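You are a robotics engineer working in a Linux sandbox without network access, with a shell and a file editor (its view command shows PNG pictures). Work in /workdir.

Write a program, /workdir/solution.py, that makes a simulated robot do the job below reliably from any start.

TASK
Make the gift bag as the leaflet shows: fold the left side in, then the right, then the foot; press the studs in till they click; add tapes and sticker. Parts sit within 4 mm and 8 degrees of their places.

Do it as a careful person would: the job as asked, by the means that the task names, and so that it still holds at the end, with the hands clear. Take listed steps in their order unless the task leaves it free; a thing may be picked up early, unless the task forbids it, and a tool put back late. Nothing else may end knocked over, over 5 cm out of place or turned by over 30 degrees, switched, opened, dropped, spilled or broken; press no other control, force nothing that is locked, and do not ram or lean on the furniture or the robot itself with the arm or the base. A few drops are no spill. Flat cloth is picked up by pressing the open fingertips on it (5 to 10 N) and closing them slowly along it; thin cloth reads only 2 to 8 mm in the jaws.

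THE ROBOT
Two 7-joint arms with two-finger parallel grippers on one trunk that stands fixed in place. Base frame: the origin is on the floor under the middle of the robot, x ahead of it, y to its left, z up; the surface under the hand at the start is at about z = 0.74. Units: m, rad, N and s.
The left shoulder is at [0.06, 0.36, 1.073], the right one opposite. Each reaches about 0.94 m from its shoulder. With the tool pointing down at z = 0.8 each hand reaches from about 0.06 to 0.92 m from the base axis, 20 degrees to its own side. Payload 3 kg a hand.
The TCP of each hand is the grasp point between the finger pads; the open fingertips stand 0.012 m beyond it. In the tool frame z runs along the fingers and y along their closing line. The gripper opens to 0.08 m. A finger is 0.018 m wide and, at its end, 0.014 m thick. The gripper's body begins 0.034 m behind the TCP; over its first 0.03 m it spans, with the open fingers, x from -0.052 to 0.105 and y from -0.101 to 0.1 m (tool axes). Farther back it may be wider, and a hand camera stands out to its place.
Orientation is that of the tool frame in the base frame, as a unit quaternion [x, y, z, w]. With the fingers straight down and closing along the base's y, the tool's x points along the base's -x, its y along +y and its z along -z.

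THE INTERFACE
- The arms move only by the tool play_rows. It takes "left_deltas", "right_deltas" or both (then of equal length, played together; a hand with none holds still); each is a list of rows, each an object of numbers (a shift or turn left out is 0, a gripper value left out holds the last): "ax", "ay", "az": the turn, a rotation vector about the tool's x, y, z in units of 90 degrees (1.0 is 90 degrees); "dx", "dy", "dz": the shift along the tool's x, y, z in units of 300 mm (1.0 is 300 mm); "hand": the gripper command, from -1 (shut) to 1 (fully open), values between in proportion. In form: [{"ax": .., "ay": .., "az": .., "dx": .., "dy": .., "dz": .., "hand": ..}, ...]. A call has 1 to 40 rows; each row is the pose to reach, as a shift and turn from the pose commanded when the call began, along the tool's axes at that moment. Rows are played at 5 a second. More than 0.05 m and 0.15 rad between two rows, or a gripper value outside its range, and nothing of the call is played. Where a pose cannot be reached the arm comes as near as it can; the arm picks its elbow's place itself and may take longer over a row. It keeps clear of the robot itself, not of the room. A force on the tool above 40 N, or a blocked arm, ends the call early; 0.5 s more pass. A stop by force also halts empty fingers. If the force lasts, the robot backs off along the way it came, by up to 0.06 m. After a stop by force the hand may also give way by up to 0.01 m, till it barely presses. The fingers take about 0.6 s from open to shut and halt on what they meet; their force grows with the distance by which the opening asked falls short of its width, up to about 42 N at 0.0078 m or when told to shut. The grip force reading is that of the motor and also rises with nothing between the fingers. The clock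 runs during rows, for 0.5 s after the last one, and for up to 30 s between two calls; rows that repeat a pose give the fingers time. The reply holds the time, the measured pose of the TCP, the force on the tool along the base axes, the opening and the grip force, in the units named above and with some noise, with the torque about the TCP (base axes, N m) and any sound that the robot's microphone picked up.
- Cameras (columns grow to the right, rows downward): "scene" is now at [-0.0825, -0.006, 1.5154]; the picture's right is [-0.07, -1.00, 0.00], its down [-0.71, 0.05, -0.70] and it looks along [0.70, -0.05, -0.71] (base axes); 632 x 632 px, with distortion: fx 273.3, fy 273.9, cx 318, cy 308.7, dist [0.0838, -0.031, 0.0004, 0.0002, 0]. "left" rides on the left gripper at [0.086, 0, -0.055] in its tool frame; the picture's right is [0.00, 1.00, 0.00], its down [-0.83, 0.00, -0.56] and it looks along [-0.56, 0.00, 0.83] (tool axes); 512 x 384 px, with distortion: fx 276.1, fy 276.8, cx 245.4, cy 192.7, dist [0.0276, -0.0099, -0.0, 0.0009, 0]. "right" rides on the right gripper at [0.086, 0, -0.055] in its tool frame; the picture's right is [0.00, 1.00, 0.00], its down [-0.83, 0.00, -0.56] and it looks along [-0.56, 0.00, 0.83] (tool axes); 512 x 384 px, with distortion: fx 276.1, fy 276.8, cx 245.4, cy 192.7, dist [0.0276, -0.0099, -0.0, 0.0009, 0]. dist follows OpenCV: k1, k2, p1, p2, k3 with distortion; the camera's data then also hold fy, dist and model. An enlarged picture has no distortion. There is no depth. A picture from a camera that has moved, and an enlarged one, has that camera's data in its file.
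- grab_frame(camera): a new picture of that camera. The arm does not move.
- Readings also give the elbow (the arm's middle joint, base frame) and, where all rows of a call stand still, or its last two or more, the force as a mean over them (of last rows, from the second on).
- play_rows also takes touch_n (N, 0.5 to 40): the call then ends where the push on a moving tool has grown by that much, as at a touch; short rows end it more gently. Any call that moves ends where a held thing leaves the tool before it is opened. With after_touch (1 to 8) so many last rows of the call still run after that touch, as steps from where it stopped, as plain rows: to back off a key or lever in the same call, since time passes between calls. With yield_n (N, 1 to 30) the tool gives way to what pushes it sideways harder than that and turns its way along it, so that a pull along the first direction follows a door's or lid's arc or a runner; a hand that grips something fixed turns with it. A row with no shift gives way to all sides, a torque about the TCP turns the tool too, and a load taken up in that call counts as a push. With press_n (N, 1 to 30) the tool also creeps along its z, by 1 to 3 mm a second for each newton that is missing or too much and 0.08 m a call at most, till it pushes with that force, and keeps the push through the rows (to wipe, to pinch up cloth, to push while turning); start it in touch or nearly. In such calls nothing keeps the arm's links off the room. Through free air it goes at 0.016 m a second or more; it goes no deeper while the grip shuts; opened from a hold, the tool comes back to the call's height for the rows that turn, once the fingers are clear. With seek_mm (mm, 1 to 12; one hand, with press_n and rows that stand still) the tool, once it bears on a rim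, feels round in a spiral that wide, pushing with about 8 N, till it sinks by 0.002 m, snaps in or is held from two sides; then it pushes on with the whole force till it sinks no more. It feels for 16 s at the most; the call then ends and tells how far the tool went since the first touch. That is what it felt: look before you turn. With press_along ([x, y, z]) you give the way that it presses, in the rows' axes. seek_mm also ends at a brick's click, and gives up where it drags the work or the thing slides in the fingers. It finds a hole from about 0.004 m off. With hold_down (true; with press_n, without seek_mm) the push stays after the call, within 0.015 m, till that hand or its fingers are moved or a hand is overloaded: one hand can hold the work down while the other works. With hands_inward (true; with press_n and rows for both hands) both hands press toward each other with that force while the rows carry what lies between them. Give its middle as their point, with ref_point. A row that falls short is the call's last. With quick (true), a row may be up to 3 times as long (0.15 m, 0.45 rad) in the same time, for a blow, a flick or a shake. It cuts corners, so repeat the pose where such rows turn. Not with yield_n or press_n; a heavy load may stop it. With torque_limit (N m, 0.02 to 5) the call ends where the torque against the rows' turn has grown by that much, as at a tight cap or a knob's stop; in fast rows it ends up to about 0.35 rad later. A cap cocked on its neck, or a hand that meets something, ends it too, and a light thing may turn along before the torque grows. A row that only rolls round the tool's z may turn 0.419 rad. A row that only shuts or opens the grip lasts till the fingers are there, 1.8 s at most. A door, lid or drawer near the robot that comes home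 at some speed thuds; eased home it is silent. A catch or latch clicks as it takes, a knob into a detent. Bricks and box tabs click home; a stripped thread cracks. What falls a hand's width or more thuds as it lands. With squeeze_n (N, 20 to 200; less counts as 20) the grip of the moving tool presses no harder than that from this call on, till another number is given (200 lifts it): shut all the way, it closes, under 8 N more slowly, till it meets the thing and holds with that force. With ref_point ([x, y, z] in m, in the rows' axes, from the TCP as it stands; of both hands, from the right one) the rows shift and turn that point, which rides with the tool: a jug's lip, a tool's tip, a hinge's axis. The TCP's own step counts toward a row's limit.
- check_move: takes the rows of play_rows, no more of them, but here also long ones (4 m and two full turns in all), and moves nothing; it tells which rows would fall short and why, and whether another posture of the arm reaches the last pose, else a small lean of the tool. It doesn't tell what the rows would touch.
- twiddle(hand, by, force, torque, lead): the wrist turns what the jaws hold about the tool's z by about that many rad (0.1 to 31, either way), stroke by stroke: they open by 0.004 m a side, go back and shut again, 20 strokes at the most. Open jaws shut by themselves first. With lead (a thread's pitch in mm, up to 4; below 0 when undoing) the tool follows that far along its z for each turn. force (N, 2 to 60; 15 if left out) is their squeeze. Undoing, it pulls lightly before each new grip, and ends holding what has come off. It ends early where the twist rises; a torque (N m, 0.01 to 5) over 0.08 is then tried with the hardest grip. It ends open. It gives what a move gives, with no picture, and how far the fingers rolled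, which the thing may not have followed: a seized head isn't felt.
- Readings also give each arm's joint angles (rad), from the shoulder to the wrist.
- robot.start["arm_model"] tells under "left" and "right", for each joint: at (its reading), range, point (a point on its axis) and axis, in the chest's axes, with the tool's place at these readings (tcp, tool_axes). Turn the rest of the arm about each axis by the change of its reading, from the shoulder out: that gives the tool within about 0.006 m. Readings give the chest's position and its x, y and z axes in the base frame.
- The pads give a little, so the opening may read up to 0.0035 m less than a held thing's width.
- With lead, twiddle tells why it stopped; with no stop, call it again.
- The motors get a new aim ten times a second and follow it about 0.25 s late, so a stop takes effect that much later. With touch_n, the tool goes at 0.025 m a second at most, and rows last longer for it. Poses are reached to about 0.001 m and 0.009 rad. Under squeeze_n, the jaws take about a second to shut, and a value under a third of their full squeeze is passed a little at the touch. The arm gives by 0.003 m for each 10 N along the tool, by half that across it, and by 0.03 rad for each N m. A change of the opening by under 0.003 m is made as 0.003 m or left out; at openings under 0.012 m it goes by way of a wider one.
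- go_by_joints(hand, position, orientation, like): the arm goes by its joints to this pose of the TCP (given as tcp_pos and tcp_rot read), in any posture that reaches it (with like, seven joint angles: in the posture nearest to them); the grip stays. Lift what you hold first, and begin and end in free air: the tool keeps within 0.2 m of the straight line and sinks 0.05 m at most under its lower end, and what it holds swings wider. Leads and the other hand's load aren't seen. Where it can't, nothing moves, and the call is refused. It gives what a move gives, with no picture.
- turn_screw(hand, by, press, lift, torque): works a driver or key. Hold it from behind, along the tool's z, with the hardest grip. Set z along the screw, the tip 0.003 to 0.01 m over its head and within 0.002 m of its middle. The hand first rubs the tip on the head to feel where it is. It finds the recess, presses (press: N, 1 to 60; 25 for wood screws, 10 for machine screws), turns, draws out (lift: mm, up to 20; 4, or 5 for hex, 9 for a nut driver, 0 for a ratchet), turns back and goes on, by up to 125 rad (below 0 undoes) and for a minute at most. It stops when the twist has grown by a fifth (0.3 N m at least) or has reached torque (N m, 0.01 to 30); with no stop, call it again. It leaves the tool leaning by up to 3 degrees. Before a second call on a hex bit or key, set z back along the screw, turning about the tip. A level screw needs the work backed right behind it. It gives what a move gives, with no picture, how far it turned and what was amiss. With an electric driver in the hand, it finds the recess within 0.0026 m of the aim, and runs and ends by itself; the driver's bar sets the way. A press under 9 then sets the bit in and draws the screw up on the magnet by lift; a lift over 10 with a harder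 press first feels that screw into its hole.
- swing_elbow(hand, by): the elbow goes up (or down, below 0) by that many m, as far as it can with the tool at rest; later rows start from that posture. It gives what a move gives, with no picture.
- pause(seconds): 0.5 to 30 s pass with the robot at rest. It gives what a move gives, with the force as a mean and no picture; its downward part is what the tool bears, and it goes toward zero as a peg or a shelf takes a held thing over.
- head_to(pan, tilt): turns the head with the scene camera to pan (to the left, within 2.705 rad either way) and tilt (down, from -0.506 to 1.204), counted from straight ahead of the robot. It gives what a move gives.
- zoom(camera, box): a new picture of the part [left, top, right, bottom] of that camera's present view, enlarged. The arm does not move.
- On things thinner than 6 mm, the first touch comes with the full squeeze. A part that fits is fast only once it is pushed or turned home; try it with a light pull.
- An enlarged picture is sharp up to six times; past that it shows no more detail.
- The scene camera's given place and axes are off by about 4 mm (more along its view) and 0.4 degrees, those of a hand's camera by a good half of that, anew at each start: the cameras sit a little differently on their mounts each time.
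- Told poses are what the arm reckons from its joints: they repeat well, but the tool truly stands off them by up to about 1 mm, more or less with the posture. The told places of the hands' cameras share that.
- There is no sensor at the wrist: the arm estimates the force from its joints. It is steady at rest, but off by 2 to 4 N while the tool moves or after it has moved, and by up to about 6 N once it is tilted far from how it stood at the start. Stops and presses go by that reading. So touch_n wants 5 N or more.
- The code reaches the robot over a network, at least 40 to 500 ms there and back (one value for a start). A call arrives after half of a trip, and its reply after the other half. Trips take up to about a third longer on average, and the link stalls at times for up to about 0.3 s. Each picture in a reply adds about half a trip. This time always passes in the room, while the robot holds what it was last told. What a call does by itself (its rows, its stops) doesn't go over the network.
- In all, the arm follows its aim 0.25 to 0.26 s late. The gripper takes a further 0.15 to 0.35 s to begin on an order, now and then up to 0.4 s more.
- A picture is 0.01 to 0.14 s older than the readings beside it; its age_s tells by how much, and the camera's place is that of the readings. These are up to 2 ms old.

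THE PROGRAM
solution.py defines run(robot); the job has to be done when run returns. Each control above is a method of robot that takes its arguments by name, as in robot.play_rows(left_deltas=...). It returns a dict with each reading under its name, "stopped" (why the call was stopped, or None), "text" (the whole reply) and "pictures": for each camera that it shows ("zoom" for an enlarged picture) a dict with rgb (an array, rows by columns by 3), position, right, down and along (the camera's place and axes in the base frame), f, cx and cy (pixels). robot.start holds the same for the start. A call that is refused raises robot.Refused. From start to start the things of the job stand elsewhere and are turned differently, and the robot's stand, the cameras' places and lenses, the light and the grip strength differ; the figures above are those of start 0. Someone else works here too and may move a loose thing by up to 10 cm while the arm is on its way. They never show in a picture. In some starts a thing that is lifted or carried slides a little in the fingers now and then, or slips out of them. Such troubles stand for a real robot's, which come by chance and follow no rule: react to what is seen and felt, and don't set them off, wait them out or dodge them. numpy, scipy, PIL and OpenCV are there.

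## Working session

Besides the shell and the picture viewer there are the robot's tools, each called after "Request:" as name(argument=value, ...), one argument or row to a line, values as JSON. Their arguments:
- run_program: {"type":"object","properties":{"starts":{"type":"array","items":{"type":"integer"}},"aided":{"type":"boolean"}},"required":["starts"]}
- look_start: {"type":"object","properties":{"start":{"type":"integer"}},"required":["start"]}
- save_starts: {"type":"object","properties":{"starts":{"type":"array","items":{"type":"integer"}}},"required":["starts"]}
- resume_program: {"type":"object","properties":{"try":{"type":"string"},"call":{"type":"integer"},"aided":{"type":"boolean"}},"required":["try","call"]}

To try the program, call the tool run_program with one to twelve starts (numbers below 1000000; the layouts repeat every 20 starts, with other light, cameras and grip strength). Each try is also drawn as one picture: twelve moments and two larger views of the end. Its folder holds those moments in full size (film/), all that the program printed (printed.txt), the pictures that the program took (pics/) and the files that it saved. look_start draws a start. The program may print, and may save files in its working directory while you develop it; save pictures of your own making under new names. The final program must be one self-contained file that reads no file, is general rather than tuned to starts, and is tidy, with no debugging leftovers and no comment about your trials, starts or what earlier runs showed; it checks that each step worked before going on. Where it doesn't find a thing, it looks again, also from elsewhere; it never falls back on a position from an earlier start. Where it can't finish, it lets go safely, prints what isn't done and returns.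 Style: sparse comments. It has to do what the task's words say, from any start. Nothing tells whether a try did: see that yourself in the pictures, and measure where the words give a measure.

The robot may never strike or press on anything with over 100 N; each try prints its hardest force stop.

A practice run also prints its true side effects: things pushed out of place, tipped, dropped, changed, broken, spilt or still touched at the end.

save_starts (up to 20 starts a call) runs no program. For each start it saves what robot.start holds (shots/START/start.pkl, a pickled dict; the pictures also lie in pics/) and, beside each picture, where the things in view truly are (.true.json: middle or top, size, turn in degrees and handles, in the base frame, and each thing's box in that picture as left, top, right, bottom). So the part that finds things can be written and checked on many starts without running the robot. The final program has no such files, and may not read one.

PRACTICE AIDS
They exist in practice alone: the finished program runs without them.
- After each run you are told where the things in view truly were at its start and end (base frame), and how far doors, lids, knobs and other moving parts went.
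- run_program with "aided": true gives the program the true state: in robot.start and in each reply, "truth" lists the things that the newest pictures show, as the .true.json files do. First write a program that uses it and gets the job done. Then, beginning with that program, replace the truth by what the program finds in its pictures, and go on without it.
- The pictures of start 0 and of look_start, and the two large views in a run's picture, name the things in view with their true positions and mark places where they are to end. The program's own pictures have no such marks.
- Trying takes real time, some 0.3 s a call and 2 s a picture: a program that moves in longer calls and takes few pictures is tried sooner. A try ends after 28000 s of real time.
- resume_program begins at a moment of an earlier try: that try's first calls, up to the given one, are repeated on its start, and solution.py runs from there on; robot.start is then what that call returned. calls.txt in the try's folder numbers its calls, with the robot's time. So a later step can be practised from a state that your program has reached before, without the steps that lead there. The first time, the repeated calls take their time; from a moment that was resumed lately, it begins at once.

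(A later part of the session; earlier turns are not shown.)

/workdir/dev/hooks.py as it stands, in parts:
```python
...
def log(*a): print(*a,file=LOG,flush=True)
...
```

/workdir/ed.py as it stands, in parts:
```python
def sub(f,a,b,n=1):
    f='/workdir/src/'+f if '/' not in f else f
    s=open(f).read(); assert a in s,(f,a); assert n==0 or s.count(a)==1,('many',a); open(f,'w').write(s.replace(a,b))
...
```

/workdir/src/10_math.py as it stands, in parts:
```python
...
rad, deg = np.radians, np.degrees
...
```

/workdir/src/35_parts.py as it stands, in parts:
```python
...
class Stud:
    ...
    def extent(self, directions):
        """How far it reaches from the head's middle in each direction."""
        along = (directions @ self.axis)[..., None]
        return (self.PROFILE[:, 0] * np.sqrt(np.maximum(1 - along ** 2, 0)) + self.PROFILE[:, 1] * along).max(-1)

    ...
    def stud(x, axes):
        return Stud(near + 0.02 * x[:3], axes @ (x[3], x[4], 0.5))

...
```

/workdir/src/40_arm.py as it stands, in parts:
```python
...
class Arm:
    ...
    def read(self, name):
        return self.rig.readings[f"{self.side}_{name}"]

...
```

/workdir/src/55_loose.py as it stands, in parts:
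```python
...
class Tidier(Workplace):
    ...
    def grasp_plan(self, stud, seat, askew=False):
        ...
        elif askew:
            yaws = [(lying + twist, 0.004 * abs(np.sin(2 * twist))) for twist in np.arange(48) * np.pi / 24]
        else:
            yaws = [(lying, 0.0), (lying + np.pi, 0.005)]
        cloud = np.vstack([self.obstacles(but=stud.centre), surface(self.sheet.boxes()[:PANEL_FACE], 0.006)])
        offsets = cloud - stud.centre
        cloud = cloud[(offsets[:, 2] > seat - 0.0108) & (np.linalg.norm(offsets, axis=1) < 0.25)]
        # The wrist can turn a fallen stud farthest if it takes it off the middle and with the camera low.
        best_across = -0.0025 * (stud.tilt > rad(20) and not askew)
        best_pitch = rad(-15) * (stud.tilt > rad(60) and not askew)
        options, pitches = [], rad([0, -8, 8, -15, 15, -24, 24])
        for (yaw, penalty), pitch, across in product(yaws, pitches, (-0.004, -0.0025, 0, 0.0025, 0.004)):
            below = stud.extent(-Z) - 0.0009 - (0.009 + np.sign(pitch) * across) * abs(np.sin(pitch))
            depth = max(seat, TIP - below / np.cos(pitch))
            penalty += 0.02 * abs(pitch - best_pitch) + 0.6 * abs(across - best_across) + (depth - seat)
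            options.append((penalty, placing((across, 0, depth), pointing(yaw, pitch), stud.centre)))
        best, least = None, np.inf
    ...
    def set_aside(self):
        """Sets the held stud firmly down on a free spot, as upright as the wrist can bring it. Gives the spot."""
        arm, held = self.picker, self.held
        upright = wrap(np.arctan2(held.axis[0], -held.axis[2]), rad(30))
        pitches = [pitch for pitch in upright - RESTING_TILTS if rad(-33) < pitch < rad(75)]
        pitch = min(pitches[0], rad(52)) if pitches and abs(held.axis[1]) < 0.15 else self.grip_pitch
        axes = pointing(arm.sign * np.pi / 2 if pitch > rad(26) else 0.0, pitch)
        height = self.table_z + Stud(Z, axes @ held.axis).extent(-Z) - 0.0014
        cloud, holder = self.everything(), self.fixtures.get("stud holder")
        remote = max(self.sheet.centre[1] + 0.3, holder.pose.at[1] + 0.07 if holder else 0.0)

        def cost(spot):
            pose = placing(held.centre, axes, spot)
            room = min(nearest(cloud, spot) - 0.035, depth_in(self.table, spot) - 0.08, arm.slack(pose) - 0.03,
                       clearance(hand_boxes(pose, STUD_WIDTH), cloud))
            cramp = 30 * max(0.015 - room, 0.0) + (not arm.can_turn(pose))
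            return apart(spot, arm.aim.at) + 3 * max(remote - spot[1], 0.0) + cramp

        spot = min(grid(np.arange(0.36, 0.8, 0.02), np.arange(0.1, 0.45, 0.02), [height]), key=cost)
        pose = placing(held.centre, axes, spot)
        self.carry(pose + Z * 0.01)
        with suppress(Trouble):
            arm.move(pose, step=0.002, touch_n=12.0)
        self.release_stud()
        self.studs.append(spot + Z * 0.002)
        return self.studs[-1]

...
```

```bash
cd /workdir && cat src/40_arm.py src/70_studs.py src/90_job.py
```

```text
# ---------------------------------------------------------------- the robot

TIP = 0.012
WIDE = 0.08
WRIST = -0.207 * Z
REST_JOINTS = (0.1, -0.59, -0.38, 2.52, -0.22, 1.18, -0.13)


def pointing(yaw=0.0, pitch=0.0, roll=0.0):
    """Tool axes with the fingers down. At no yaw the camera is on the robot's side; pitch raises it."""
    return turn(Z * yaw) @ np.diag([-1.0, 1.0, -1.0]) @ turn(Y * pitch) @ turn(X * roll)


def placing(point, axes, target):
    """The pose that brings a point of the tool to a target."""
    return Pose(target - axes @ np.asarray(point, float), axes)


def hand_boxes(pose, width):
    """The fingers (the first four boxes), the body, the camera and the wrist."""
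    fingers = [((-half, side * width / 2, near), (half, side * (width / 2 + thick), far)) for side in (-1, 1)
               for half, thick, near, far in ((0.009, 0.014, -0.012, TIP), (0.011, 0.027, -0.034, -0.012))]
    body = [((-0.033, -0.102, -0.11), (0.033, 0.102, -0.034)), ((-0.052, -0.102, -0.11), (0.0, 0.102, -0.044)),
            ((0.0, -0.035, -0.11), (0.106, 0.035, -0.034)), ((-0.06, -0.06, -0.26), (0.06, 0.06, -0.11))]
    return [Box(pose, low, high) for low, high in fingers + body]


def surface(boxes, spacing=0.012):
    return np.vstack([box.points(spacing) for box in boxes])


def between(start, way, step):
    """Poses along straight legs, at most `step` apart."""
    poses = []
    for a, b in zip([start] + way, way):
        twist = a.turn_to(b)
        count = int(max(np.linalg.norm(b.at - a.at) / step, np.linalg.norm(twist) / min(0.14, 20 * step)) + 0.999) or 1
        poses += [Pose(a.at + (b.at - a.at) * k / count, a.axes @ turn(twist * k / count)) for k in range(1, count + 1)]
    return poses


class Arm:
    def __init__(self, rig, side, sign):
        self.rig, self.side, self.sign = rig, side, sign
        self.shoulder = np.array([0.06, 0.36 * sign, 1.073])
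        self.rest = Pose((0.42, 0.48 * sign, 1.1), pointing())
        self.aim = self.pose

    def read(self, name):
        return self.rig.readings[f"{self.side}_{name}"]

    @property
    def pose(self):
        return Pose(self.read("tcp_pos"), Rotation.from_quat(self.read("tcp_rot")).as_matrix())

    @property
    def width(self):
        return self.read("width")

    @property
    def load(self):
        return self.read("contact_force")[2]

    def solids(self, camera):
        """Points round each part of the arm that can come before a camera."""
        hand = [box.points(0.04) for box in hand_boxes(self.pose, self.width)]
        if camera == self.side:
            return hand[:4]
        ball = 0.085 * np.array([unit(corner) for corner in product((-1, 0, 1), repeat=3)])
        joints = self.shoulder, np.array(self.read("elbow")), self.pose.world(WRIST)
        return hand + [np.vstack([a + ball, b + ball]) for a, b in zip(joints, joints[1:])]

    def settle(self):
        """Brings the elbow of a resting arm back over its shoulder, out of the head's view."""
        if np.abs(np.subtract(self.read("joint angles"), REST_JOINTS)).max() > 0.45:
            self.rig.call("go_by_joints", hand=self.side, position=self.rest.at.tolist(),
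                          orientation=Rotation.from_matrix(self.rest.axes).as_quat().tolist(), like=list(REST_JOINTS))
            self.aim = self.pose

    def yaw(self, pose):
        """The hand's turn about the vertical, within the range that its wrist has."""
        _, _, z, w = Rotation.from_matrix(pose.axes @ pointing().T).as_quat()
        return wrap(2 * np.arctan2(z, w), -1.22 * self.sign)

    def span(self, pose):
        x, y, z = pose.local(self.shoulder) - WRIST
        return np.hypot(np.hypot(x, y) - 0.088, z)

    def slack(self, pose):
        """How far the wrist is from the limits of its reach; from the near one, also with the hand lifted."""
        return min(0.715 - self.span(pose), self.span(pose) - 0.185, self.span(pose + Z * 0.1) - 0.185)

    def can_turn(self, pose):
        return -3.45 < self.sign * (self.yaw(pose) - azimuth(pose.world(WRIST) - self.shoulder)) < 1.9

    def row(self, pose, width):
        numbers = np.r_[self.aim.local(pose.at) / 0.3, self.aim.turn_to(pose) / (np.pi / 2)]
        row = dict(zip(("dx", "dy", "dz", "ax", "ay", "az"), numbers.tolist()))
        return row if width is None else {**row, "hand": float(2 * width / WIDE - 1)}

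    def move(self, *way, step=0.045, width=None, **options):
        self.rig.play({self: list(way)}, step, {self: width}, **options)

    def grip(self, width):
        self.move(self.aim, width=width)

    def lift(self, back=Z, distance=0.05):
        self.move(self.aim + back * 0.3 * distance, self.aim + back * distance, step=0.012)

    def press(self, touch, force):
        """Comes down to a pose in which the tool just touches, and bears on it with about that force."""
        self.move(self.aim + Z * (touch.at[2] + 0.005 - self.aim.at[2]), step=0.012)
        idle, depth = self.load, 0.0
        self.move(touch + Z * 0.001, step=0.002)
        while self.load - idle < force - 2.0:
            if depth > 0.018:
                raise Trouble("the hand finds nothing to press on")
            depth += np.clip(0.00014 * (force - self.load + idle), 0.0008, 0.0022)
            self.move(touch + Z * -depth, step=0.0012)

    def route(self, goal, cloud, low, margin):
        """A way to a pose that keeps a margin from the obstacles, and at least at height `low`."""
        start, yaws = self.aim, (self.yaw(self.aim), self.yaw(goal))
        if apart(start.at, goal.at) < 0.02 and np.linalg.norm(start.turn_to(goal)) < 0.2:
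            return [goal]

        def room(poses):
            return min(clearance(hand_boxes(pose, self.width), cloud) for pose in poses)

        wanted = min(margin, room([start, goal]) - 0.002)
        for top in low + margin * np.array([0, 1, 2, 3, 4, 6, 8, 11]):
            way = [pose + Z * max(top - pose.at[2], 0.0) for pose in (start, goal)]
            if abs(yaws[1] - yaws[0]) > 2.0:
                middle = Pose((way[0].at + way[1].at) / 2, pointing(np.mean(yaws)))
                way.insert(1, middle)
            if room(between(way[0], way[1:], margin)) >= wanted:
                break
        return way + [goal]


class Rig:
    """The robot's calls, with the latest readings and how the cameras sit."""

    def __init__(self, robot):
        self.robot, self.readings, self.clicks = robot, robot.start, 0
        self.arms = self.left, self.right = Arm(self, "left", 1), Arm(self, "right", -1)
        self.mounts = {camera: np.zeros(6) for camera in ("left", "right", "scene")}
        self.tints, self.gaze = {}, None
        self.lenses = {camera: View(robot.start["pictures"][camera], camera, np.zeros(6)) for camera in self.mounts}

    def call(self, name, **arguments):
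        try:
            reply = getattr(self.robot, name)(**arguments)
        except self.robot.Refused as refusal:
            raise Trouble(f"{name} was refused: {refusal}") from None
        if "left_tcp_pos" in reply:
            self.readings = reply
        sounds = [line for line in reply["text"].splitlines() if line.startswith("heard")]
        self.clicks += any("snap" in line or "click" in line for line in sounds)
        return reply

    def play(self, ways, step, widths, **options):
        """Moves hands along their ways. A hand's width is one for all rows, or one for each."""
        tracks = {arm: between(arm.aim, way, step) for arm, way in ways.items()}
        openings = {arm: np.atleast_1d(widths.get(arm)) for arm in ways}
        length = max(map(len, tracks.values()))
        for first in range(0, length, 40):
            numbers = range(first, min(first + 40, length))
            rows = {f"{arm.side}_deltas": [arm.row(nth(track, k), nth(openings[arm], k)) for k in numbers]
                    for arm, track in tracks.items()}
            reply = self.call("play_rows", **rows, **options)
            short = "out of reach" in reply["text"]
            for arm, track in tracks.items():
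                arm.aim = arm.pose if short or reply["stopped"] else nth(track, numbers[-1])
            if reply["stopped"]:
                raise Trouble(reply["stopped"])
            if short:
                raise OutOfReach("a pose is out of reach")

    def travel(self, goals, cloud, low, widths, margin=0.025):
        """Takes hands through free air and checks that they got there."""
        for limit in (0.0025, 0.005, 0.005, 0.005):
            ways = {arm: arm.route(goal, cloud, low, margin) for arm, goal in goals.items()}
            with suppress(OutOfReach):
                self.play(ways, 1.8 * margin, widths)
            goals = {arm: goal for arm, goal in goals.items() if arm.pose.distance(goal) > limit}
            if not goals:
                return
            for arm in goals:
                arm.aim = arm.pose
        raise OutOfReach("a hand doesn't get to its place")

    def turn_head(self, gaze):
        if gaze != self.gaze:
            self.call("head_to", pan=gaze[0], tilt=gaze[1])
            self.gaze, self.lenses["scene"] = gaze, self.picture("scene")

    def picture(self, camera, around=None):
        """A new view, enlarged round some points if they are given. What the arms cover is hidden in it."""
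        if around is None:
            picture = self.call("grab_frame", camera=camera)["pictures"][camera]
        else:
            lens = self.lenses[camera]
            if camera != "scene":
                around = lens.told.world(CAMERA.local(getattr(self, camera).pose.local(around)))
            pixels, size = lens.project(around), np.array(lens.hidden.shape[::-1])
            half = size * np.clip(np.max(np.ptp(pixels, axis=0) / size), 0.17, 0.99) / 2
            middle = np.clip((pixels.min(0) + pixels.max(0)) / 2, half, size - half)
            box = np.r_[middle - half, middle + half].astype(int).tolist()
            picture = self.call("zoom", camera=camera, box=box)["pictures"]["zoom"]
        view = View(picture, camera, self.mounts[camera], self.tints.get(camera))
        self.tints.setdefault(camera, view.tint)
        view.hidden = view.cover([solid for arm in self.arms for solid in arm.solids(camera)], 4)
        return view


# ---------------------------------------------------------------- setting the studs

class StudSetter(Folder):
    """Stands studs upright and presses them into their sockets."""

    def __init__(self, robot):
        super().__init__(robot)
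        self.sought = []

    def find_stud(self):
        """The place of a loose stud; where the head shows none, the hand's camera looks round."""
        if not self.studs:
            self.survey()
        for u, v in product((-0.25, 0.0, -0.42, 0.22), (0.0, 0.12)):
            if self.studs:
                break
            for view in self.looks(self.left, self.sheet.at(u, v), 0.32, (-1.3, 1.3), width=WIDE):
                self.note_studs(view, 0.2)
        if not self.studs:
            raise Trouble("no loose stud is to be seen")
        foot = self.sheet.at(*STUD_PLACES[0])

        def cost(place):
            return apart(place, foot) + sum(apart(place, tried) < 0.02 for tried in self.sought)

        self.sought.append(min(self.studs, key=cost))
        return self.sought[-1]

    def fetch_stud(self, seat):
        """Ends with a stud held straight, pin down."""
        place = self.find_stud()
        for _ in range(7):
            stud = self.examine(place)
            self.pick(stud, seat if stud.tilt < rad(7) else DEEP)
            if stud.tilt < rad(7) and abs(self.grip_pitch) < 0.05:
                return
            place = self.set_aside()
        raise Trouble("the stud won't stand upright")

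    def stud_pose(self, place, head):
        """The pose in which the pin of a stud, with its head at that point of the tool, meets a socket."""
        return placing(head, pointing(self.sheet.yaw + np.pi / 2), self.sheet.at(*place, 0.0107))

    def stud_needs(self):
        hands = [(self.left, self.stud_pose(place, Z * DEEP), STUD_WIDTH) for place in STUD_PLACES]
        return [self.sheet], hands, self.sheet.inner_corners(0.9)

    def sight_foot(self, place):
        """Finds the bag anew from above a socket. The gap under the foot blurs its outline, so the print tells v."""
        view = self.picture(self.picker.side)
        self.refit([view])
        sheet = self.sheet
        fold = sheet.points(FOOT_FLAP, np.array([(0.0, place[0] + side) for side in np.linspace(-0.02, 0.02, 21)]))
        self.sheet = sheet.moved(sheet.centre - sheet.v * view.edge_miss(view.vivid, fold, -sheet.v), sheet.yaw)
        return view

    def push_home(self, touch):
        """Pushes on a stud, harder by steps, till it clicks."""
        arm, clicks, depth = self.picker, self.rig.clicks, 0.007
        arm.move(touch + Z * 0.014, touch + Z * 0.003, step=0.003)
        idle = arm.load
        with suppress(Trouble):
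            while self.rig.clicks == clicks and depth < 0.02 and arm.load - idle < 34:
                arm.move(touch + Z * -depth, step=0.002)
                depth += 0.002
        arm.move(touch + Z * -0.001, step=0.004)
        if self.rig.clicks == clicks:
            raise Trouble("the stud doesn't click")

    def stand_in_socket(self, place):
        """Leaves the held stud standing in a socket, with the shut fingertips over it."""
        arm, touch = self.picker, self.stud_pose(place, self.held.centre)
        arm.move(touch + Z * 0.014, touch + Z * -0.0005, step=0.002)
        self.release_stud(0.03)
        view, head = self.sight_foot(place), self.sheet.at(*place, 0.013)
        if not any(apart(spot, head) < 0.006 for spot, _ in gold_patches(view, head[2], 0.4)):
            raise Trouble("the stud doesn't stand in its socket")
        arm.grip(0.0)

    def set_stud(self, place):
        """The first stud stays in the jaws till it clicks, or the foot would spring up and throw it."""
        self.make_room(self.stud_needs)
        self.fetch_stud(DEEP if self.filled else PROUD)
        self.carry(self.stud_pose(place, self.held.centre) + Z * 0.018)
        self.sight_foot(place)
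        if not self.holds_stud():
            raise Trouble("the stud slipped out")
        if self.filled:
            self.stand_in_socket(place)
        self.push_home(self.stud_pose(place, self.held.centre if self.held else Z * (TIP + 0.005)))
        self.filled.append(place)
        self.sheet = self.sheet.bent(FOOT_FLAP, np.pi)
        if self.held:
            self.release_stud()
        else:
            self.picker.lift()


# ---------------------------------------------------------------- the job

class BagMaker(Labeller):
    """Takes the leaflet's steps in their order."""

    def steps(self):
        yield "finding the sheet", self.calibrate
        for flap, name in enumerate(FLAP_NAMES):
            yield f"folding the {name}", self.finish_flap, flap
        for number, place in enumerate(STUD_PLACES, 1):
            yield f"setting stud {number}", self.set_stud, place
        for label in LABELS:
            yield f"laying the {label.name}", self.lay, label
            yield f"smoothing the {label.name}", self.smooth, label
        yield "leaving the bag on the table", self.make_room, lambda: ([self.sheet], [], self.sheet.inner_corners(0.8))

    def recover(self):
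        """Lets go safely and gets both hands clear."""
        for arm in self.rig.arms:
            if arm.aim.at[2] < self.table_z + 0.08:
                arm.lift()
        if self.holds_stud():
            self.set_aside()
        self.park(self.rig.arms)

    def attempt(self, name, step, *arguments):
        """Tries a step some times, with a fresh look after each setback. Tells whether it was done."""
        for setbacks in range(6):
            try:
                if setbacks:
                    self.recover()
                    self.survey()
                step(*arguments)
                return True
            except (Trouble, np.linalg.LinAlgError, cv2.error) as trouble:
                print(f"{name}: {trouble}")
        return False

    def make(self):
        """Does the steps till one fails. Gives what isn't done."""
        steps = list(self.steps())
        while steps and self.attempt(*steps[0]):
            steps.pop(0)
        undone = self.flaws + [step[0] for step in steps]
        return undone if self.attempt("getting clear", self.recover) else undone + ["getting clear"]


def run(robot):
    undone = BagMaker(robot).make()
    print("Not done: " + "; ".join(undone) if undone else "The gift bag is made.")
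```

```bash
cd /workdir && cat dev/hooks.py dev/stat.py build.sh lg.sh sm.sh; cat runs/125*/log.txt | grep PUT | sort | uniq -c | sort -k3,4 | head -70
```

```text
# ---- dev hooks
np.set_printoptions(precision=1,suppress=True,linewidth=200)
import time as _time
LOG=open('log.txt','w')
def log(*a): print(*a,file=LOG,flush=True)
_call=Rig.call
def call(self,name,**k):
    r=_call(self,name,**k); self.n=getattr(self,'n',0)+1
    if name in('grab_frame','zoom') and 'truth' in r:
        self.truth=r['truth']
    if 'clock' in r: self.clock=r['clock']
    odd=[l for l in r['text'].splitlines() if l.startswith('heard') or 'short' in l or 'someone' in l.lower()]
    if odd or r.get('stopped'): log('   !',self.n,odd,r.get('stopped'))
    return r
Rig.call=call
def T(job,name): return [t for t in getattr(job.rig,'truth',[]) if t['name']==name]
def sheet_err(job):
    t=T(job,'printed sheet'); s=job.sheet
    if not t or s is None: return ''
    an=[(T(job,'printed sheet %s flap'%n) or [{}])[0].get('now') for n in('left','right','foot')]
    return 'S(%.3f %.3f %.0f) err %s %.1f ang %s true %s'%(*s.centre[:2],deg(s.yaw),(s.centre-t[0]['centre']-Z*0.001)*1e3,deg(wrap(s.yaw-rad(t[0]['yaw']))),deg(s.angles).round(),[re.sub(r'[^0-9.]','',str(a))[:5] for a in an])
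import re
def hook(cls,name,after=None,before=None):
    f=getattr(cls,name)
    def g(self,*a,**k):
        rig=getattr(self,'rig',self)
        if before: log('%4d %5.0f >%s'%(getattr(rig,'n',0),getattr(rig,'clock',0),name),before(self,*a))
        r=f(self,*a,**k)
        if after: log('%4d %5.0f  %s'%(rig.n,getattr(rig,'clock',0),name),after(self,r,*a))
        return r
    setattr(cls,name,g)
def stud_err(job,r,*a):
    t=T(job,'gold press stud'); o='at %s tilt %.0f az %.0f'%(r.centre*1e3,deg(r.tilt),deg(azimuth(r.axis)))
    if t:
        t=min(t,key=lambda t:apart(np.array(t['centre']),r.centre)); o+=' err %s true tilt %s'%((r.centre-0.002*r.axis-t['centre'])*1e3,t['tilt'])
    return o
def lab_err(job,r,label):
    o='' if r is None else 'seen %s %.1f'%(job.sheet.local(r[0].at)[:2]*1e3,deg(r[2]))
    t=T(job,'printed sheet')
    if t:
        s=job.sheet.moved(np.array(t[0]['centre']),rad(t[0]['yaw']))
        o+=' true '+str([(s.local(np.array(q['centre']))*1e3,round(q['yaw']-t[0]['yaw'],1)) for q in T(job,'white tape strip')+T(job,'purple sticker') if apart(np.array(q['centre']),s.at(0,label[4]))<0.03])
    return o
hook(Workplace,'survey',lambda j,r:sheet_err(j)+' studs %s fix %d'%([(p[:2]*1e3).round().astype(int).tolist() for p in j.studs],len(j.fixtures)))
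hook(Workplace,'calibrate',lambda j,r:sheet_err(j)+' mounts %s'%{k:(v*1e3).round(2).tolist() for k,v in j.rig.mounts.items()})
hook(Workplace,'refit',lambda j,r,*a:sheet_err(j))
hook(Workplace,'free_shift',lambda j,r,*a:'%s cost %.3f room %.3f'%(r[0]*1e3,r[1],r[2]))
hook(Workplace,'drag',before=lambda j,s:s*1e3)
hook(Arm,'press',lambda a,r,t,f:'%s want %.0f load %.1f depth %.1f sunk %.1f'%(a.side,f,a.load,(t.at-a.aim.at)[2]*1e3,(t.at-a.pose.at)[2]*1e3))
hook(Folder,'fold',before=lambda j,f:f)
hook(Tidier,'examine',stud_err)
hook(Tidier,'grasp_plan',lambda j,r,s,*a:'yaw %.0f pitch %.0f at %s room %.4f'%(deg(j.picker.yaw(r[0])),deg(np.arcsin(r[0].axes[2,0])),r[0].local(s.centre)*1e3,r[1]))
hook(Tidier,'pick',lambda j,r,*a:'%s w %.4f'%(j.picker.side,j.picker.width))
hook(Tidier,'set_aside',lambda j,r,*a:'%s pitch %.0f'%(r*1e3,deg(np.arcsin(j.picker.aim.axes[2,0]))))
hook(StudSetter,'push_home',lambda j,r,t:True,lambda j,t:'')
hook(BagMaker,'find_strip',lambda j,r,l:'%s %.0f'%(r.at*1e3,deg(azimuth(r.axes[:,0]))))
hook(BagMaker,'peel',lambda j,r,l:'w %.4f'%j.right.width)
hook(BagMaker,'label_error',lab_err)
def dump(j,n):
    if j.sheet is not None:
        L=lambda a:np.asarray(a).tolist()
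        st=dict(step=n,call=j.rig.n,mounts={k:L(v) for k,v in j.rig.mounts.items()},tints={k:L(v) for k,v in j.rig.tints.items()},sheet=L(j.sheet.state),table=L(j.table),table_z=float(j.table_z),
            filled=j.filled,studs=[L(s) for s in j.studs],fixtures={k:(L(b.pose.at),L(b.pose.axes),L(b.low),L(b.high)) for k,b in j.fixtures.items()},carrying=[a.side for a in j.carrying],gaze=j.rig.gaze,aims=[(L(a.aim.at),L(a.aim.axes)) for a in j.rig.arms])
        print(repr(st),file=open('states.txt','a'))
    return n
hook(BagMaker,'attempt',before=lambda j,n,*a:dump(j,n))
hook(BagMaker,'recover',before=lambda j:'')
hook(BagMaker,'landing_miss',lambda j,r,l:'%.1f %s'%(r*1e3,one(j,l,'') if 'one' in globals() else ''))
hook(BagMaker,'hanging',lambda j,r,l:'x %.1f p %.1f skew %.1f free %.0f'%(r[0].at[0]*1e3,r[0].at[2]*1e3-12,deg(np.arcsin(r[0].axes[0,2])),r[1]*1e3))
def inhand(j,*a):
    j.rig.picture(j.picker.side); t=[j.picker.pose.local(np.array(t['centre'])) for t in T(j,'gold press stud')]
    return str(min(t,key=np.linalg.norm)*1e3-j.held.centre*1e3-(0,0,2)) if t and j.held else ''
hook(Tidier,'carry',lambda j,r,*a:inhand(j))
def one(j,label,tag):
    j.rig.picture('right'); t=T(j,'printed sheet')
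    if not t: return tag+' no sheet'
    t=t[0]; s=j.sheet.moved(np.array(t['centre']),rad(t['yaw']))
    q=min(T(j,'white tape strip')+T(j,'purple sticker'),key=lambda q:apart(np.array(q['centre']),s.at(0,label[4])))
    return '%s b%s %s %d/%d |'%(tag,(j.sheet.local(s.centre)[:2]*1e3).round().astype(int),(s.local(np.array(q['centre']))*1e3-(0,label[4]*1e3,0)).round().astype(int),q['yaw']-t['yaw'],q['tilt'])
_lg=BagMaker.let_go; _mv=Arm.move
def lg(s,l):
    out=[]
    def mv(a,*w,**k):
        out.append(one(s,l,'%.0fN'%a.load)); _mv(a,*w,**k)
    Arm.move=mv
    try: _lg(s,l)
    finally: Arm.move=_mv
    log('ST',*out,one(s,l,'up'))
BagMaker.let_go=lg
def st(j,place):
    j.rig.picture(j.picker.side); t=T(j,'printed sheet'); q=T(j,'gold press stud')
    if not t or not q: return '?'
    q=min(q,key=lambda q:apart(np.array(q['centre']),j.sheet.at(*place))); s=j.sheet.moved(np.array(t[0]['centre']),rad(t[0]['yaw']))
    return '%s/%d %.0fN'%((s.local(np.array(q['centre']))*1e3-np.r_[place,0]*1e3).round().astype(int),q['tilt'],j.picker.load)
_ss=StudSetter.stand_in_socket; _rs=Tidier.release_stud
def ss(s,place):
    def rs(s,*a):
        o=st(s,place); _rs(s,*a); log('IN',o,'->',st(s,place))
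    Tidier.release_stud=rs
    try: _ss(s,place)
    finally: Tidier.release_stud=_rs
StudSetter.stand_in_socket=ss
#!/bin/sh
# build.sh [extra dev files]: no argument = final program
cd /workdir; cat src/*.py "$@" > solution.py; python3 -c "import ast;ast.parse(open('solution.py').read())"; wc -l solution.py
#!/bin/sh
# lg.sh TRY [pattern to drop]: compact log
grep -v -E "${2:-press |refit}" /workdir/runs/$1*/log.txt | sed -E "s/ true \['', '', ''\]//; s/ +/ /g; s/ fix 3//" | cut -c1-${3:-190}
#!/bin/sh
# sm.sh TRY: short summary of each start of a try
for d in /workdir/runs/$1*; do echo "== $(basename $d)"; cat $d/printed.txt | tail -${2:-8}; grep -E "!.*(force|short|block|left|thud)|label_err|recover" $d/log.txt | sed -E 's/array//g; s/ +/ /g' | cut -c1-150; done
      1 PUT new -2 -15 92 t 1 92
      1 PUT new -2 -8 92 t -1 92
      1 PUT new -2 33 33 t -1 LOST
      1 PUT new -2 44 33 t 0 33
      3 PUT new -2 0 33 t 1 33
      5 PUT new -2 0 33 t 0 33
      1 PUT new 0 -15 92 t 0 92
      1 PUT new 0 -15 92 t 1 92
      1 PUT new 0 0 33 t -1 33
      1 PUT new 0 0 33 t 2 32
      1 PUT new 0 0 33 t 3 33
      1 PUT new 0 33 33 t 0 LOST
      1 PUT new 0 33 33 t 2 LOST
      2 PUT new 0 0 33 t 0 33
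      3 PUT new 0 0 33 t 1 33
      1 PUT new 2 -15 92 t 2 92
      1 PUT new 2 -33 33 t 0 0
      1 PUT new 2 -8 92 - 6 92
      1 PUT new 2 0 33 - 3 33
      1 PUT new 2 0 33 - 4 33
      1 PUT new 2 0 33 - 5 33
      1 PUT new 2 0 33 t 1 33
      1 PUT new 2 33 33 t 2 LOST
      1 PUT new 2 51 33 t 0 33
      2 PUT new 2 -33 33 t 1 LOST
      2 PUT new 2 0 33 t 2 33
      1 PUT old 2 -15 92 - 0 92
      1 PUT old 2 -33 33 - 2 LOST
      1 PUT old 2 -33 33 - 9 LOST
      1 PUT old 2 0 33 - 0 33
      1 PUT old 2 0 33 - 0 LOST
      1 PUT old 2 0 33 - 2 92
      1 PUT old 2 0 33 - 2 LOST
      1 PUT old 2 33 33 - 8 180
      1 PUT old 2 44 33 - 1 33
      2 PUT old 2 0 33 - 1 33
      2 PUT old 2 0 33 - 2 33
```

```bash
cd /workdir && grep -h " press " runs/121*/log.txt | head -14; grep -h -B6 -A3 "set_aside" runs/124*159/log.txt | cut -c1-170 | head -70; cat src/35_parts.py | sed -n 1,75p
```

```text
  50    74  press right want 14 load 14.5 depth 4.6 sunk 0.0
  62    91  press left want 25 load 27.4 depth 11.2 sunk 0.4
  82   115  press left want 14 load 14.4 depth 5.2 sunk 0.0
  95   132  press right want 25 load 28.7 depth 11.6 sunk -0.4
 116   159  press right want 14 load 14.6 depth 5.6 sunk -0.4
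 126   171  press left want 25 load 27.8 depth 7.9 sunk -0.7
  40    79  press right want 14 load 15.5 depth 5.4 sunk 0.4
  50    98  press left want 25 load 25.8 depth 8.8 sunk 0.0
  88   169  press right want 15 load 15.1 depth 6.9 sunk 0.5
 103   197  press left want 14 load 14.2 depth 4.9 sunk -0.1
 114   216  press right want 25 load 26.7 depth 9.2 sunk -0.2
 135   251  press right want 14 load 16.6 depth 6.0 sunk 0.0
 144   266  press left want 25 load 27.0 depth 6.8 sunk -0.7
  71   132  press right want 15 load 14.1 depth 6.2 sunk -0.1
  22    34  free_shift [0. 0. 0.] cost 0.000 room 0.024
  22    34  free_shift [-40. 100.   0.] cost 0.108 room -0.005
  26    44  examine at [ 521.2 -114.3  745.9] tilt 180 az -66 err [ 0.2 -0.3 -0.1] true tilt 180
  26    44  grasp_plan yaw -225 pitch -15 at [-4.  -0.  11.2] room 0.0018
  32    58  pick left w 0.0125
  34    69  carry [-0.3  0.5 -4.8]
  38    74  set_aside [540.  260.  747.9] pitch 52
  41    78  survey S(0.521 -0.187 -81) err [-0.6 -0.7 -0.2] 0.4 ang [20. 20. 33.] true ['', '19.6', '32.0'] studs [[579, 5], [536, 262]] fix 3
  45    86  examine at [578.8   7.5 748.9] tilt 0 az 0 err [-0.2  0.5 -0.1] true tilt 0
  45    86  grasp_plan yaw -83 pitch 0 at [-4.   0.   4.5] room 0.0080
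  51    92  pick left w 0.0122
  52    97  carry [ 0.5 -0.3 -0.1]
  56   101  set_aside [600.  260.  749.5] pitch 0
  59   104  survey S(0.521 -0.187 -81) err [-0.7 -0.8 -0.2] 0.4 ang [20. 20. 33.] true ['', '19.6', '32.0'] studs [[599, 257], [536, 262]] fix 3
  59   104  free_shift [0. 0. 0.] cost 0.000 room 0.024
  66   119  survey S(0.534 -0.176 -89) err [-0.5 -0.4 -1.2] 0.2 ang [20. 20. 33.] true ['', '19.6', ''] studs [[599, 257], [535, 262]] fix 3
--
 100   160  free_shift [-60. 100.   0.] cost 0.117 room -0.012
 100   160  free_shift [0. 0. 0.] cost 0.410 room -0.012
 104   180  examine at [541.9 -53.4 746.9] tilt 92 az -88 err [-0.2  0.5  0. ] true tilt 92
 104   180  grasp_plan yaw -88 pitch -15 at [-2.5  0.   8.7] room 0.0359
 110   187  pick left w 0.0125
 111   193  carry [ 1.9 -0.1 -2.4]
 115   197  set_aside [460.  260.  747.5] pitch -15
 119   202  survey S(0.535 -0.177 -89) err [ 0.2 -0.9 -0.2] 0.1 ang [177.  19.  31.] true ['', '19.6', ''] studs [[457, 256], [600, 257], [536, 262]] fix 3
 119   202  free_shift [-60. 100.   0.] cost 0.117 room -0.012
 119   202  free_shift [-60. 100.   0.] cost 0.117 room -0.012
--
 195   319  free_shift [10.  0.  0.] cost 0.010 room 0.020
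 199   326  examine at [460.2 259.7 746.9] tilt 92 az -1 err [ 0.2 -0.2  0. ] true tilt 92
 199   326  grasp_plan yaw -181 pitch -15 at [-2.5 -0.   8.7] room 0.0148
 205   335  pick left w 0.0122
 206   344  carry [-4.3 -0.4 -1.7]
   ! 208 [] stopped in row 5 (left hand): the force on the tool changed by as much as was asked; the commanded pose now lies on the row's line, as far along as the tool g
 210   348  set_aside [460.  260.  748.5] pitch 44
 214   355  examine at [460.8 261.7 747.9] tilt 33 az -93 err [-0.1 -0.2  0.2] true tilt 33
 214   355  grasp_plan yaw 87 pitch 0 at [-2.5 -0.   4.9] room 0.0306
 220   367  pick left w 0.0125
 221   369  carry [-0.3 -0.3 -0.1]
 225   374  set_aside [460.  260.  749.5] pitch 33
 229   381  examine at [459.1 260.  748.9] tilt 0 az 0 err [ 0.1  0.  -0.1] true tilt 0
 229   381  grasp_plan yaw 0 pitch 0 at [0. 0. 8.] room 0.0199
 235   389  pick left w 0.0125
--
 245   403 >attempt setting stud 2
 245   403  free_shift [10.  0.  0.] cost 0.010 room 0.021
 249   409  examine at [540.  264.3 746.9] tilt 92 az -86 err [-0.1  0.3  0. ] true tilt 92
 249   409  grasp_plan yaw 94 pitch -8 at [-2.5 -0.   7.4] room 0.0168
 255   420  pick left w 0.0125
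 256   424  carry [-0.2 -0.4 -1.4]
 260   428  set_aside [540.  260.  748.5] pitch 51
 262   432  free_shift [0. 0. 0.] cost 0.000 room 0.065
 262   432 >recover 
 265   435  survey S(0.471 -0.070 -89) err [ 2.5 -1.1 -0.2] 0.3 ang [180. 180. 180.] true ['', '', ''] studs [[600, 257]] fix 3


# ---------------------------------------------------------------- the other things on the table

RACK_TOP = 0.045
RESTING_TILTS = rad([0, 33, -33, 92, -92, 180])
# Colour, and the box in the thing's own axes: tilt, low corner and high corner.
FIXTURES = {"leaflet": ("foreign", rad(-30), (-0.21, 0, 0), (0.21, 0, 0.305)),
            "stud holder": ("wood", 0.0, (-0.018, -0.07, 0), (0.018, 0.07, 0.016)),
            "tape holder": ("foreign", 0.0, (-0.025, -0.095, 0), (0.025, 0.095, RACK_TOP))}


def find_fixture(view, name, table_z, last=None):
    """The thing's box, or None. It is sought near its last place if it has one."""
    colour, tilt, low, high = FIXTURES[name]
    solid = Box(Pose(np.zeros(3), turn(X * tilt)), low, high).points()
    centre, span = (WORK_AREA.mean(0), 0.6) if last is None else (last.pose.at, 0.14)
    centre, yaw, swing = np.r_[centre[:2], table_z], -np.pi / 2, np.pi / 2
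    for _ in range(2):
        score, pose = view.find(getattr(view, colour), [solid], centre, yaw, span, swing, 0.002)
        centre, yaw, span, swing = pose.at, wrap(azimuth(pose.axes[:, 0]), -np.pi / 2), 0.05, 0.3
    return Box(Pose(centre, pose.axes @ turn(X * tilt)), low, high) if score > 0.08 else None


def find_table(view, table_z):
    """The outline of the table's top as far as it is in view, or None."""
    bare = ((view.foreign < 0.4) & (view.light > 0.45) & ~view.hidden).astype(np.uint8)
    patches = blobs(cv2.morphologyEx(bare, cv2.MORPH_OPEN, disc(9)), 1500)
    if not patches:
        return None
    large = np.vstack([patch for patch in patches if len(patch) > 0.2 * len(patches[0])])
    hull = cv2.convexHull(large.astype(np.float32))
    outline = view.meet(view.rays(cv2.approxPolyDP(hull, 2.0, True)[:, 0]), table_z)
    # The near edge's face has the top's colour.
    return outline + X * 0.012 * (outline[:, :1] < outline[:, 0].min() + 0.08)


def label_corners(label):
    return grid((-0.5, 0.5), (-0.5, 0.5), [0.0]) * (label.length, label.width, 0.0)


def find_label(view, label, centre, yaw, span, cell):
    """Looks for a tape or the sticker lying level. Gives the score and its pose."""
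    return view.find(getattr(view, label.colour), [label_corners(label)], centre, yaw, span, 0.25, cell)


class Stud:
    """The middle of a stud's head, and its axis from the pin to the top."""

    PROFILE = np.array([(0.9, -9.0), (1.6, -8.0), (6.8, -5.0), (7.0, -4.5), (7.0, 2.5), (6.5, 3.7), (5.2, 4.5),
                        (0, 5.0)]) / 1000

    def __init__(self, centre, axis=Z):
        self.centre, self.axis = np.array(centre, float), unit(axis)
        self.tilt = np.arccos(np.clip(self.axis[2], -1, 1))

    def extent(self, directions):
        """How far it reaches from the head's middle in each direction."""
        along = (directions @ self.axis)[..., None]
        return (self.PROFILE[:, 0] * np.sqrt(np.maximum(1 - along ** 2, 0)) + self.PROFILE[:, 1] * along).max(-1)

    def points(self):
        return rings(self.centre, 0.007, (-0.0049, 0.0049), 8)


def stud_share(view, place, patch):
    return len(patch) / (np.pi * (0.007 * view.scale(place)) ** 2)


def gold_patches(view, level, least):
    """Patches of gold that cover at least that share of a stud, each with its place on a level."""
    found, gold = [], (view.gold > 0.5) & ~view.hidden
    for patch in blobs(cv2.morphologyEx(gold.astype(np.uint8), cv2.MORPH_CLOSE, disc(3)), 6):
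        place = view.meet(view.rays(patch.mean(0)), level)[0]
        if least < stud_share(view, place, patch) < 4:
```

```bash
cd /workdir && cat > /tmp/sd.py <<'E'
import glob,re,collections
tab=collections.defaultdict(lambda:[0,0,[]])
for d in sorted(glob.glob('runs/1[012]*')):
    n=int(d[5:8])
    if n in (100,101,106,110,114,122,123,125): continue
    try: L=open(d+'/log.txt').read().splitlines()
    except: continue
    ex=gp=ca=None
    for i,l in enumerate(L):
        if ' examine ' in l: ex=re.search(r'tilt (\d+)',l).group(1)
        if 'grasp_plan' in l: gp=re.search(r'pitch (-?\d+) at \[(.*?)\]',l).groups()
        if ' carry ' in l: ca=l.split('carry')[1]
        if 'set_aside' in l:
            m=re.search(r'\[(.*?)\] pitch (-?\d+)',l); p=[float(x) for x in m.group(1).split()]
            found=None
            for k in L[i+1:i+8]:
                if ' examine ' in k:
                    q=[float(x) for x in re.search(r'at \[(.*?)\]',k).group(1).split()]
                    found=(abs(q[0]-p[0])<40 and abs(q[1]-p[1])<40); res=re.search(r'true tilt (\d+)',k); break
                if ' survey ' in k:
                    s=eval(re.search(r'studs (\[.*\])',k).group(1))
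                    found=any(abs(q[0]-p[0])<30 and abs(q[1]-p[1])<30 for q in s); break
            key=(ex,gp[0],round(float(gp[1].split()[2])),m.group(2))
            tab[key][0]+=1
            if not found: tab[key][1]+=1; tab[key][2].append((d[5:],ca))
for k,v in sorted(tab.items()): print(k,v)
E
python3 /tmp/sd.py
```

```text
('0', '-24', 8, '-0') [1, 0, []]
('0', '-8', 8, '-8') [1, 0, []]
('0', '0', 4, '0') [46, 4, [('112_start100', ' [ 0.1 -0.6  1. ]'), ('112_start119', ' [ 0.5 -0.9 -0.2]'), ('112_start121', ' [-0.2 -0.1 -0.4]'), ('116_start119', ' [-1.3 -0.6  3.2]')]]
('0', '0', 6, '0') [20, 1, [('113_start128', ' [-0.5  0.   2.5]')]]
('0', '0', 8, '0') [17, 0, []]
('14', '-24', 9, '-10') [1, 1, [('113_start123', ' [4.7 0.1 4.2]')]]
('155', '-15', 8, '48') [1, 0, []]
('17', '0', 6, '17') [1, 1, [('113_start128', ' [ 1.2 -0.2  2.1]')]]
('18', '0', 6, '18') [1, 1, [('113_start128', ' [-1.4  0.3  2.5]')]]
('180', '-15', 11, '52') [18, 0, []]
('180', '0', 8, '0') [3, 0, []]
('33', '0', 5, '33') [13, 0, []]
('33', '0', 6, '-0') [2, 0, []]
('33', '0', 6, '33') [10, 1, [('113_start83', ' [-1.9  1.9 -1.3]')]]
('33', '0', 8, '33') [5, 0, []]
('92', '-15', 7, '44') [1, 1, [('116_start10', ' [-3.9 -0.4  1.6]')]]
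('92', '-15', 9, '-15') [6, 0, []]
('92', '-15', 9, '44') [14, 0, []]
('92', '-8', 7, '-8') [1, 0, []]
('92', '-8', 7, '51') [7, 2, [('116_start128', ' [-1.5 -0.1 -2.1]'), ('124_start159', ' [-0.2 -0.4 -1.4]')]]
('92', '0', 6, '0') [1, 0, []]
('92', '0', 6, '52') [1, 0, []]
('92', '0', 8, '0') [1, 0, []]
('92', '0', 8, '52') [5, 1, [('108_start99', None)]]
```

```bash
cd /workdir && cat > /tmp/e.py <<'E'
from ed import *
sub('src/55_loose.py',"best_across = -0.0025 * (stud.tilt > rad(20) and not askew)","best_across = -0.004 * (stud.tilt > rad(20) and not askew)")
sub('src/55_loose.py',".extent(-Z) - 0.0014",".extent(-Z) - 0.002")
sub('src/55_loose.py',"""self.studs.append(spot + Z * 0.002)""","""self.studs.append(spot + Z * 0.0025)""")
E
cat ed.py; ./py.sh /tmp/e.py; ./build.sh dev/hooks.py dev/stat.py
```

```text
def sub(f,a,b,n=1):
    f='/workdir/src/'+f if '/' not in f else f
    s=open(f).read(); assert a in s,(f,a); assert n==0 or s.count(a)==1,('many',a); open(f,'w').write(s.replace(a,b))
def cut(f,a,b,new):
    f='/workdir/src/'+f if '/' not in f else f
    s=open(f).read(); i=s.index(a); j=len(s) if b is None else s.index(b,i); open(f,'w').write(s[:i]+new+s[j:])
1920 solution.py
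```

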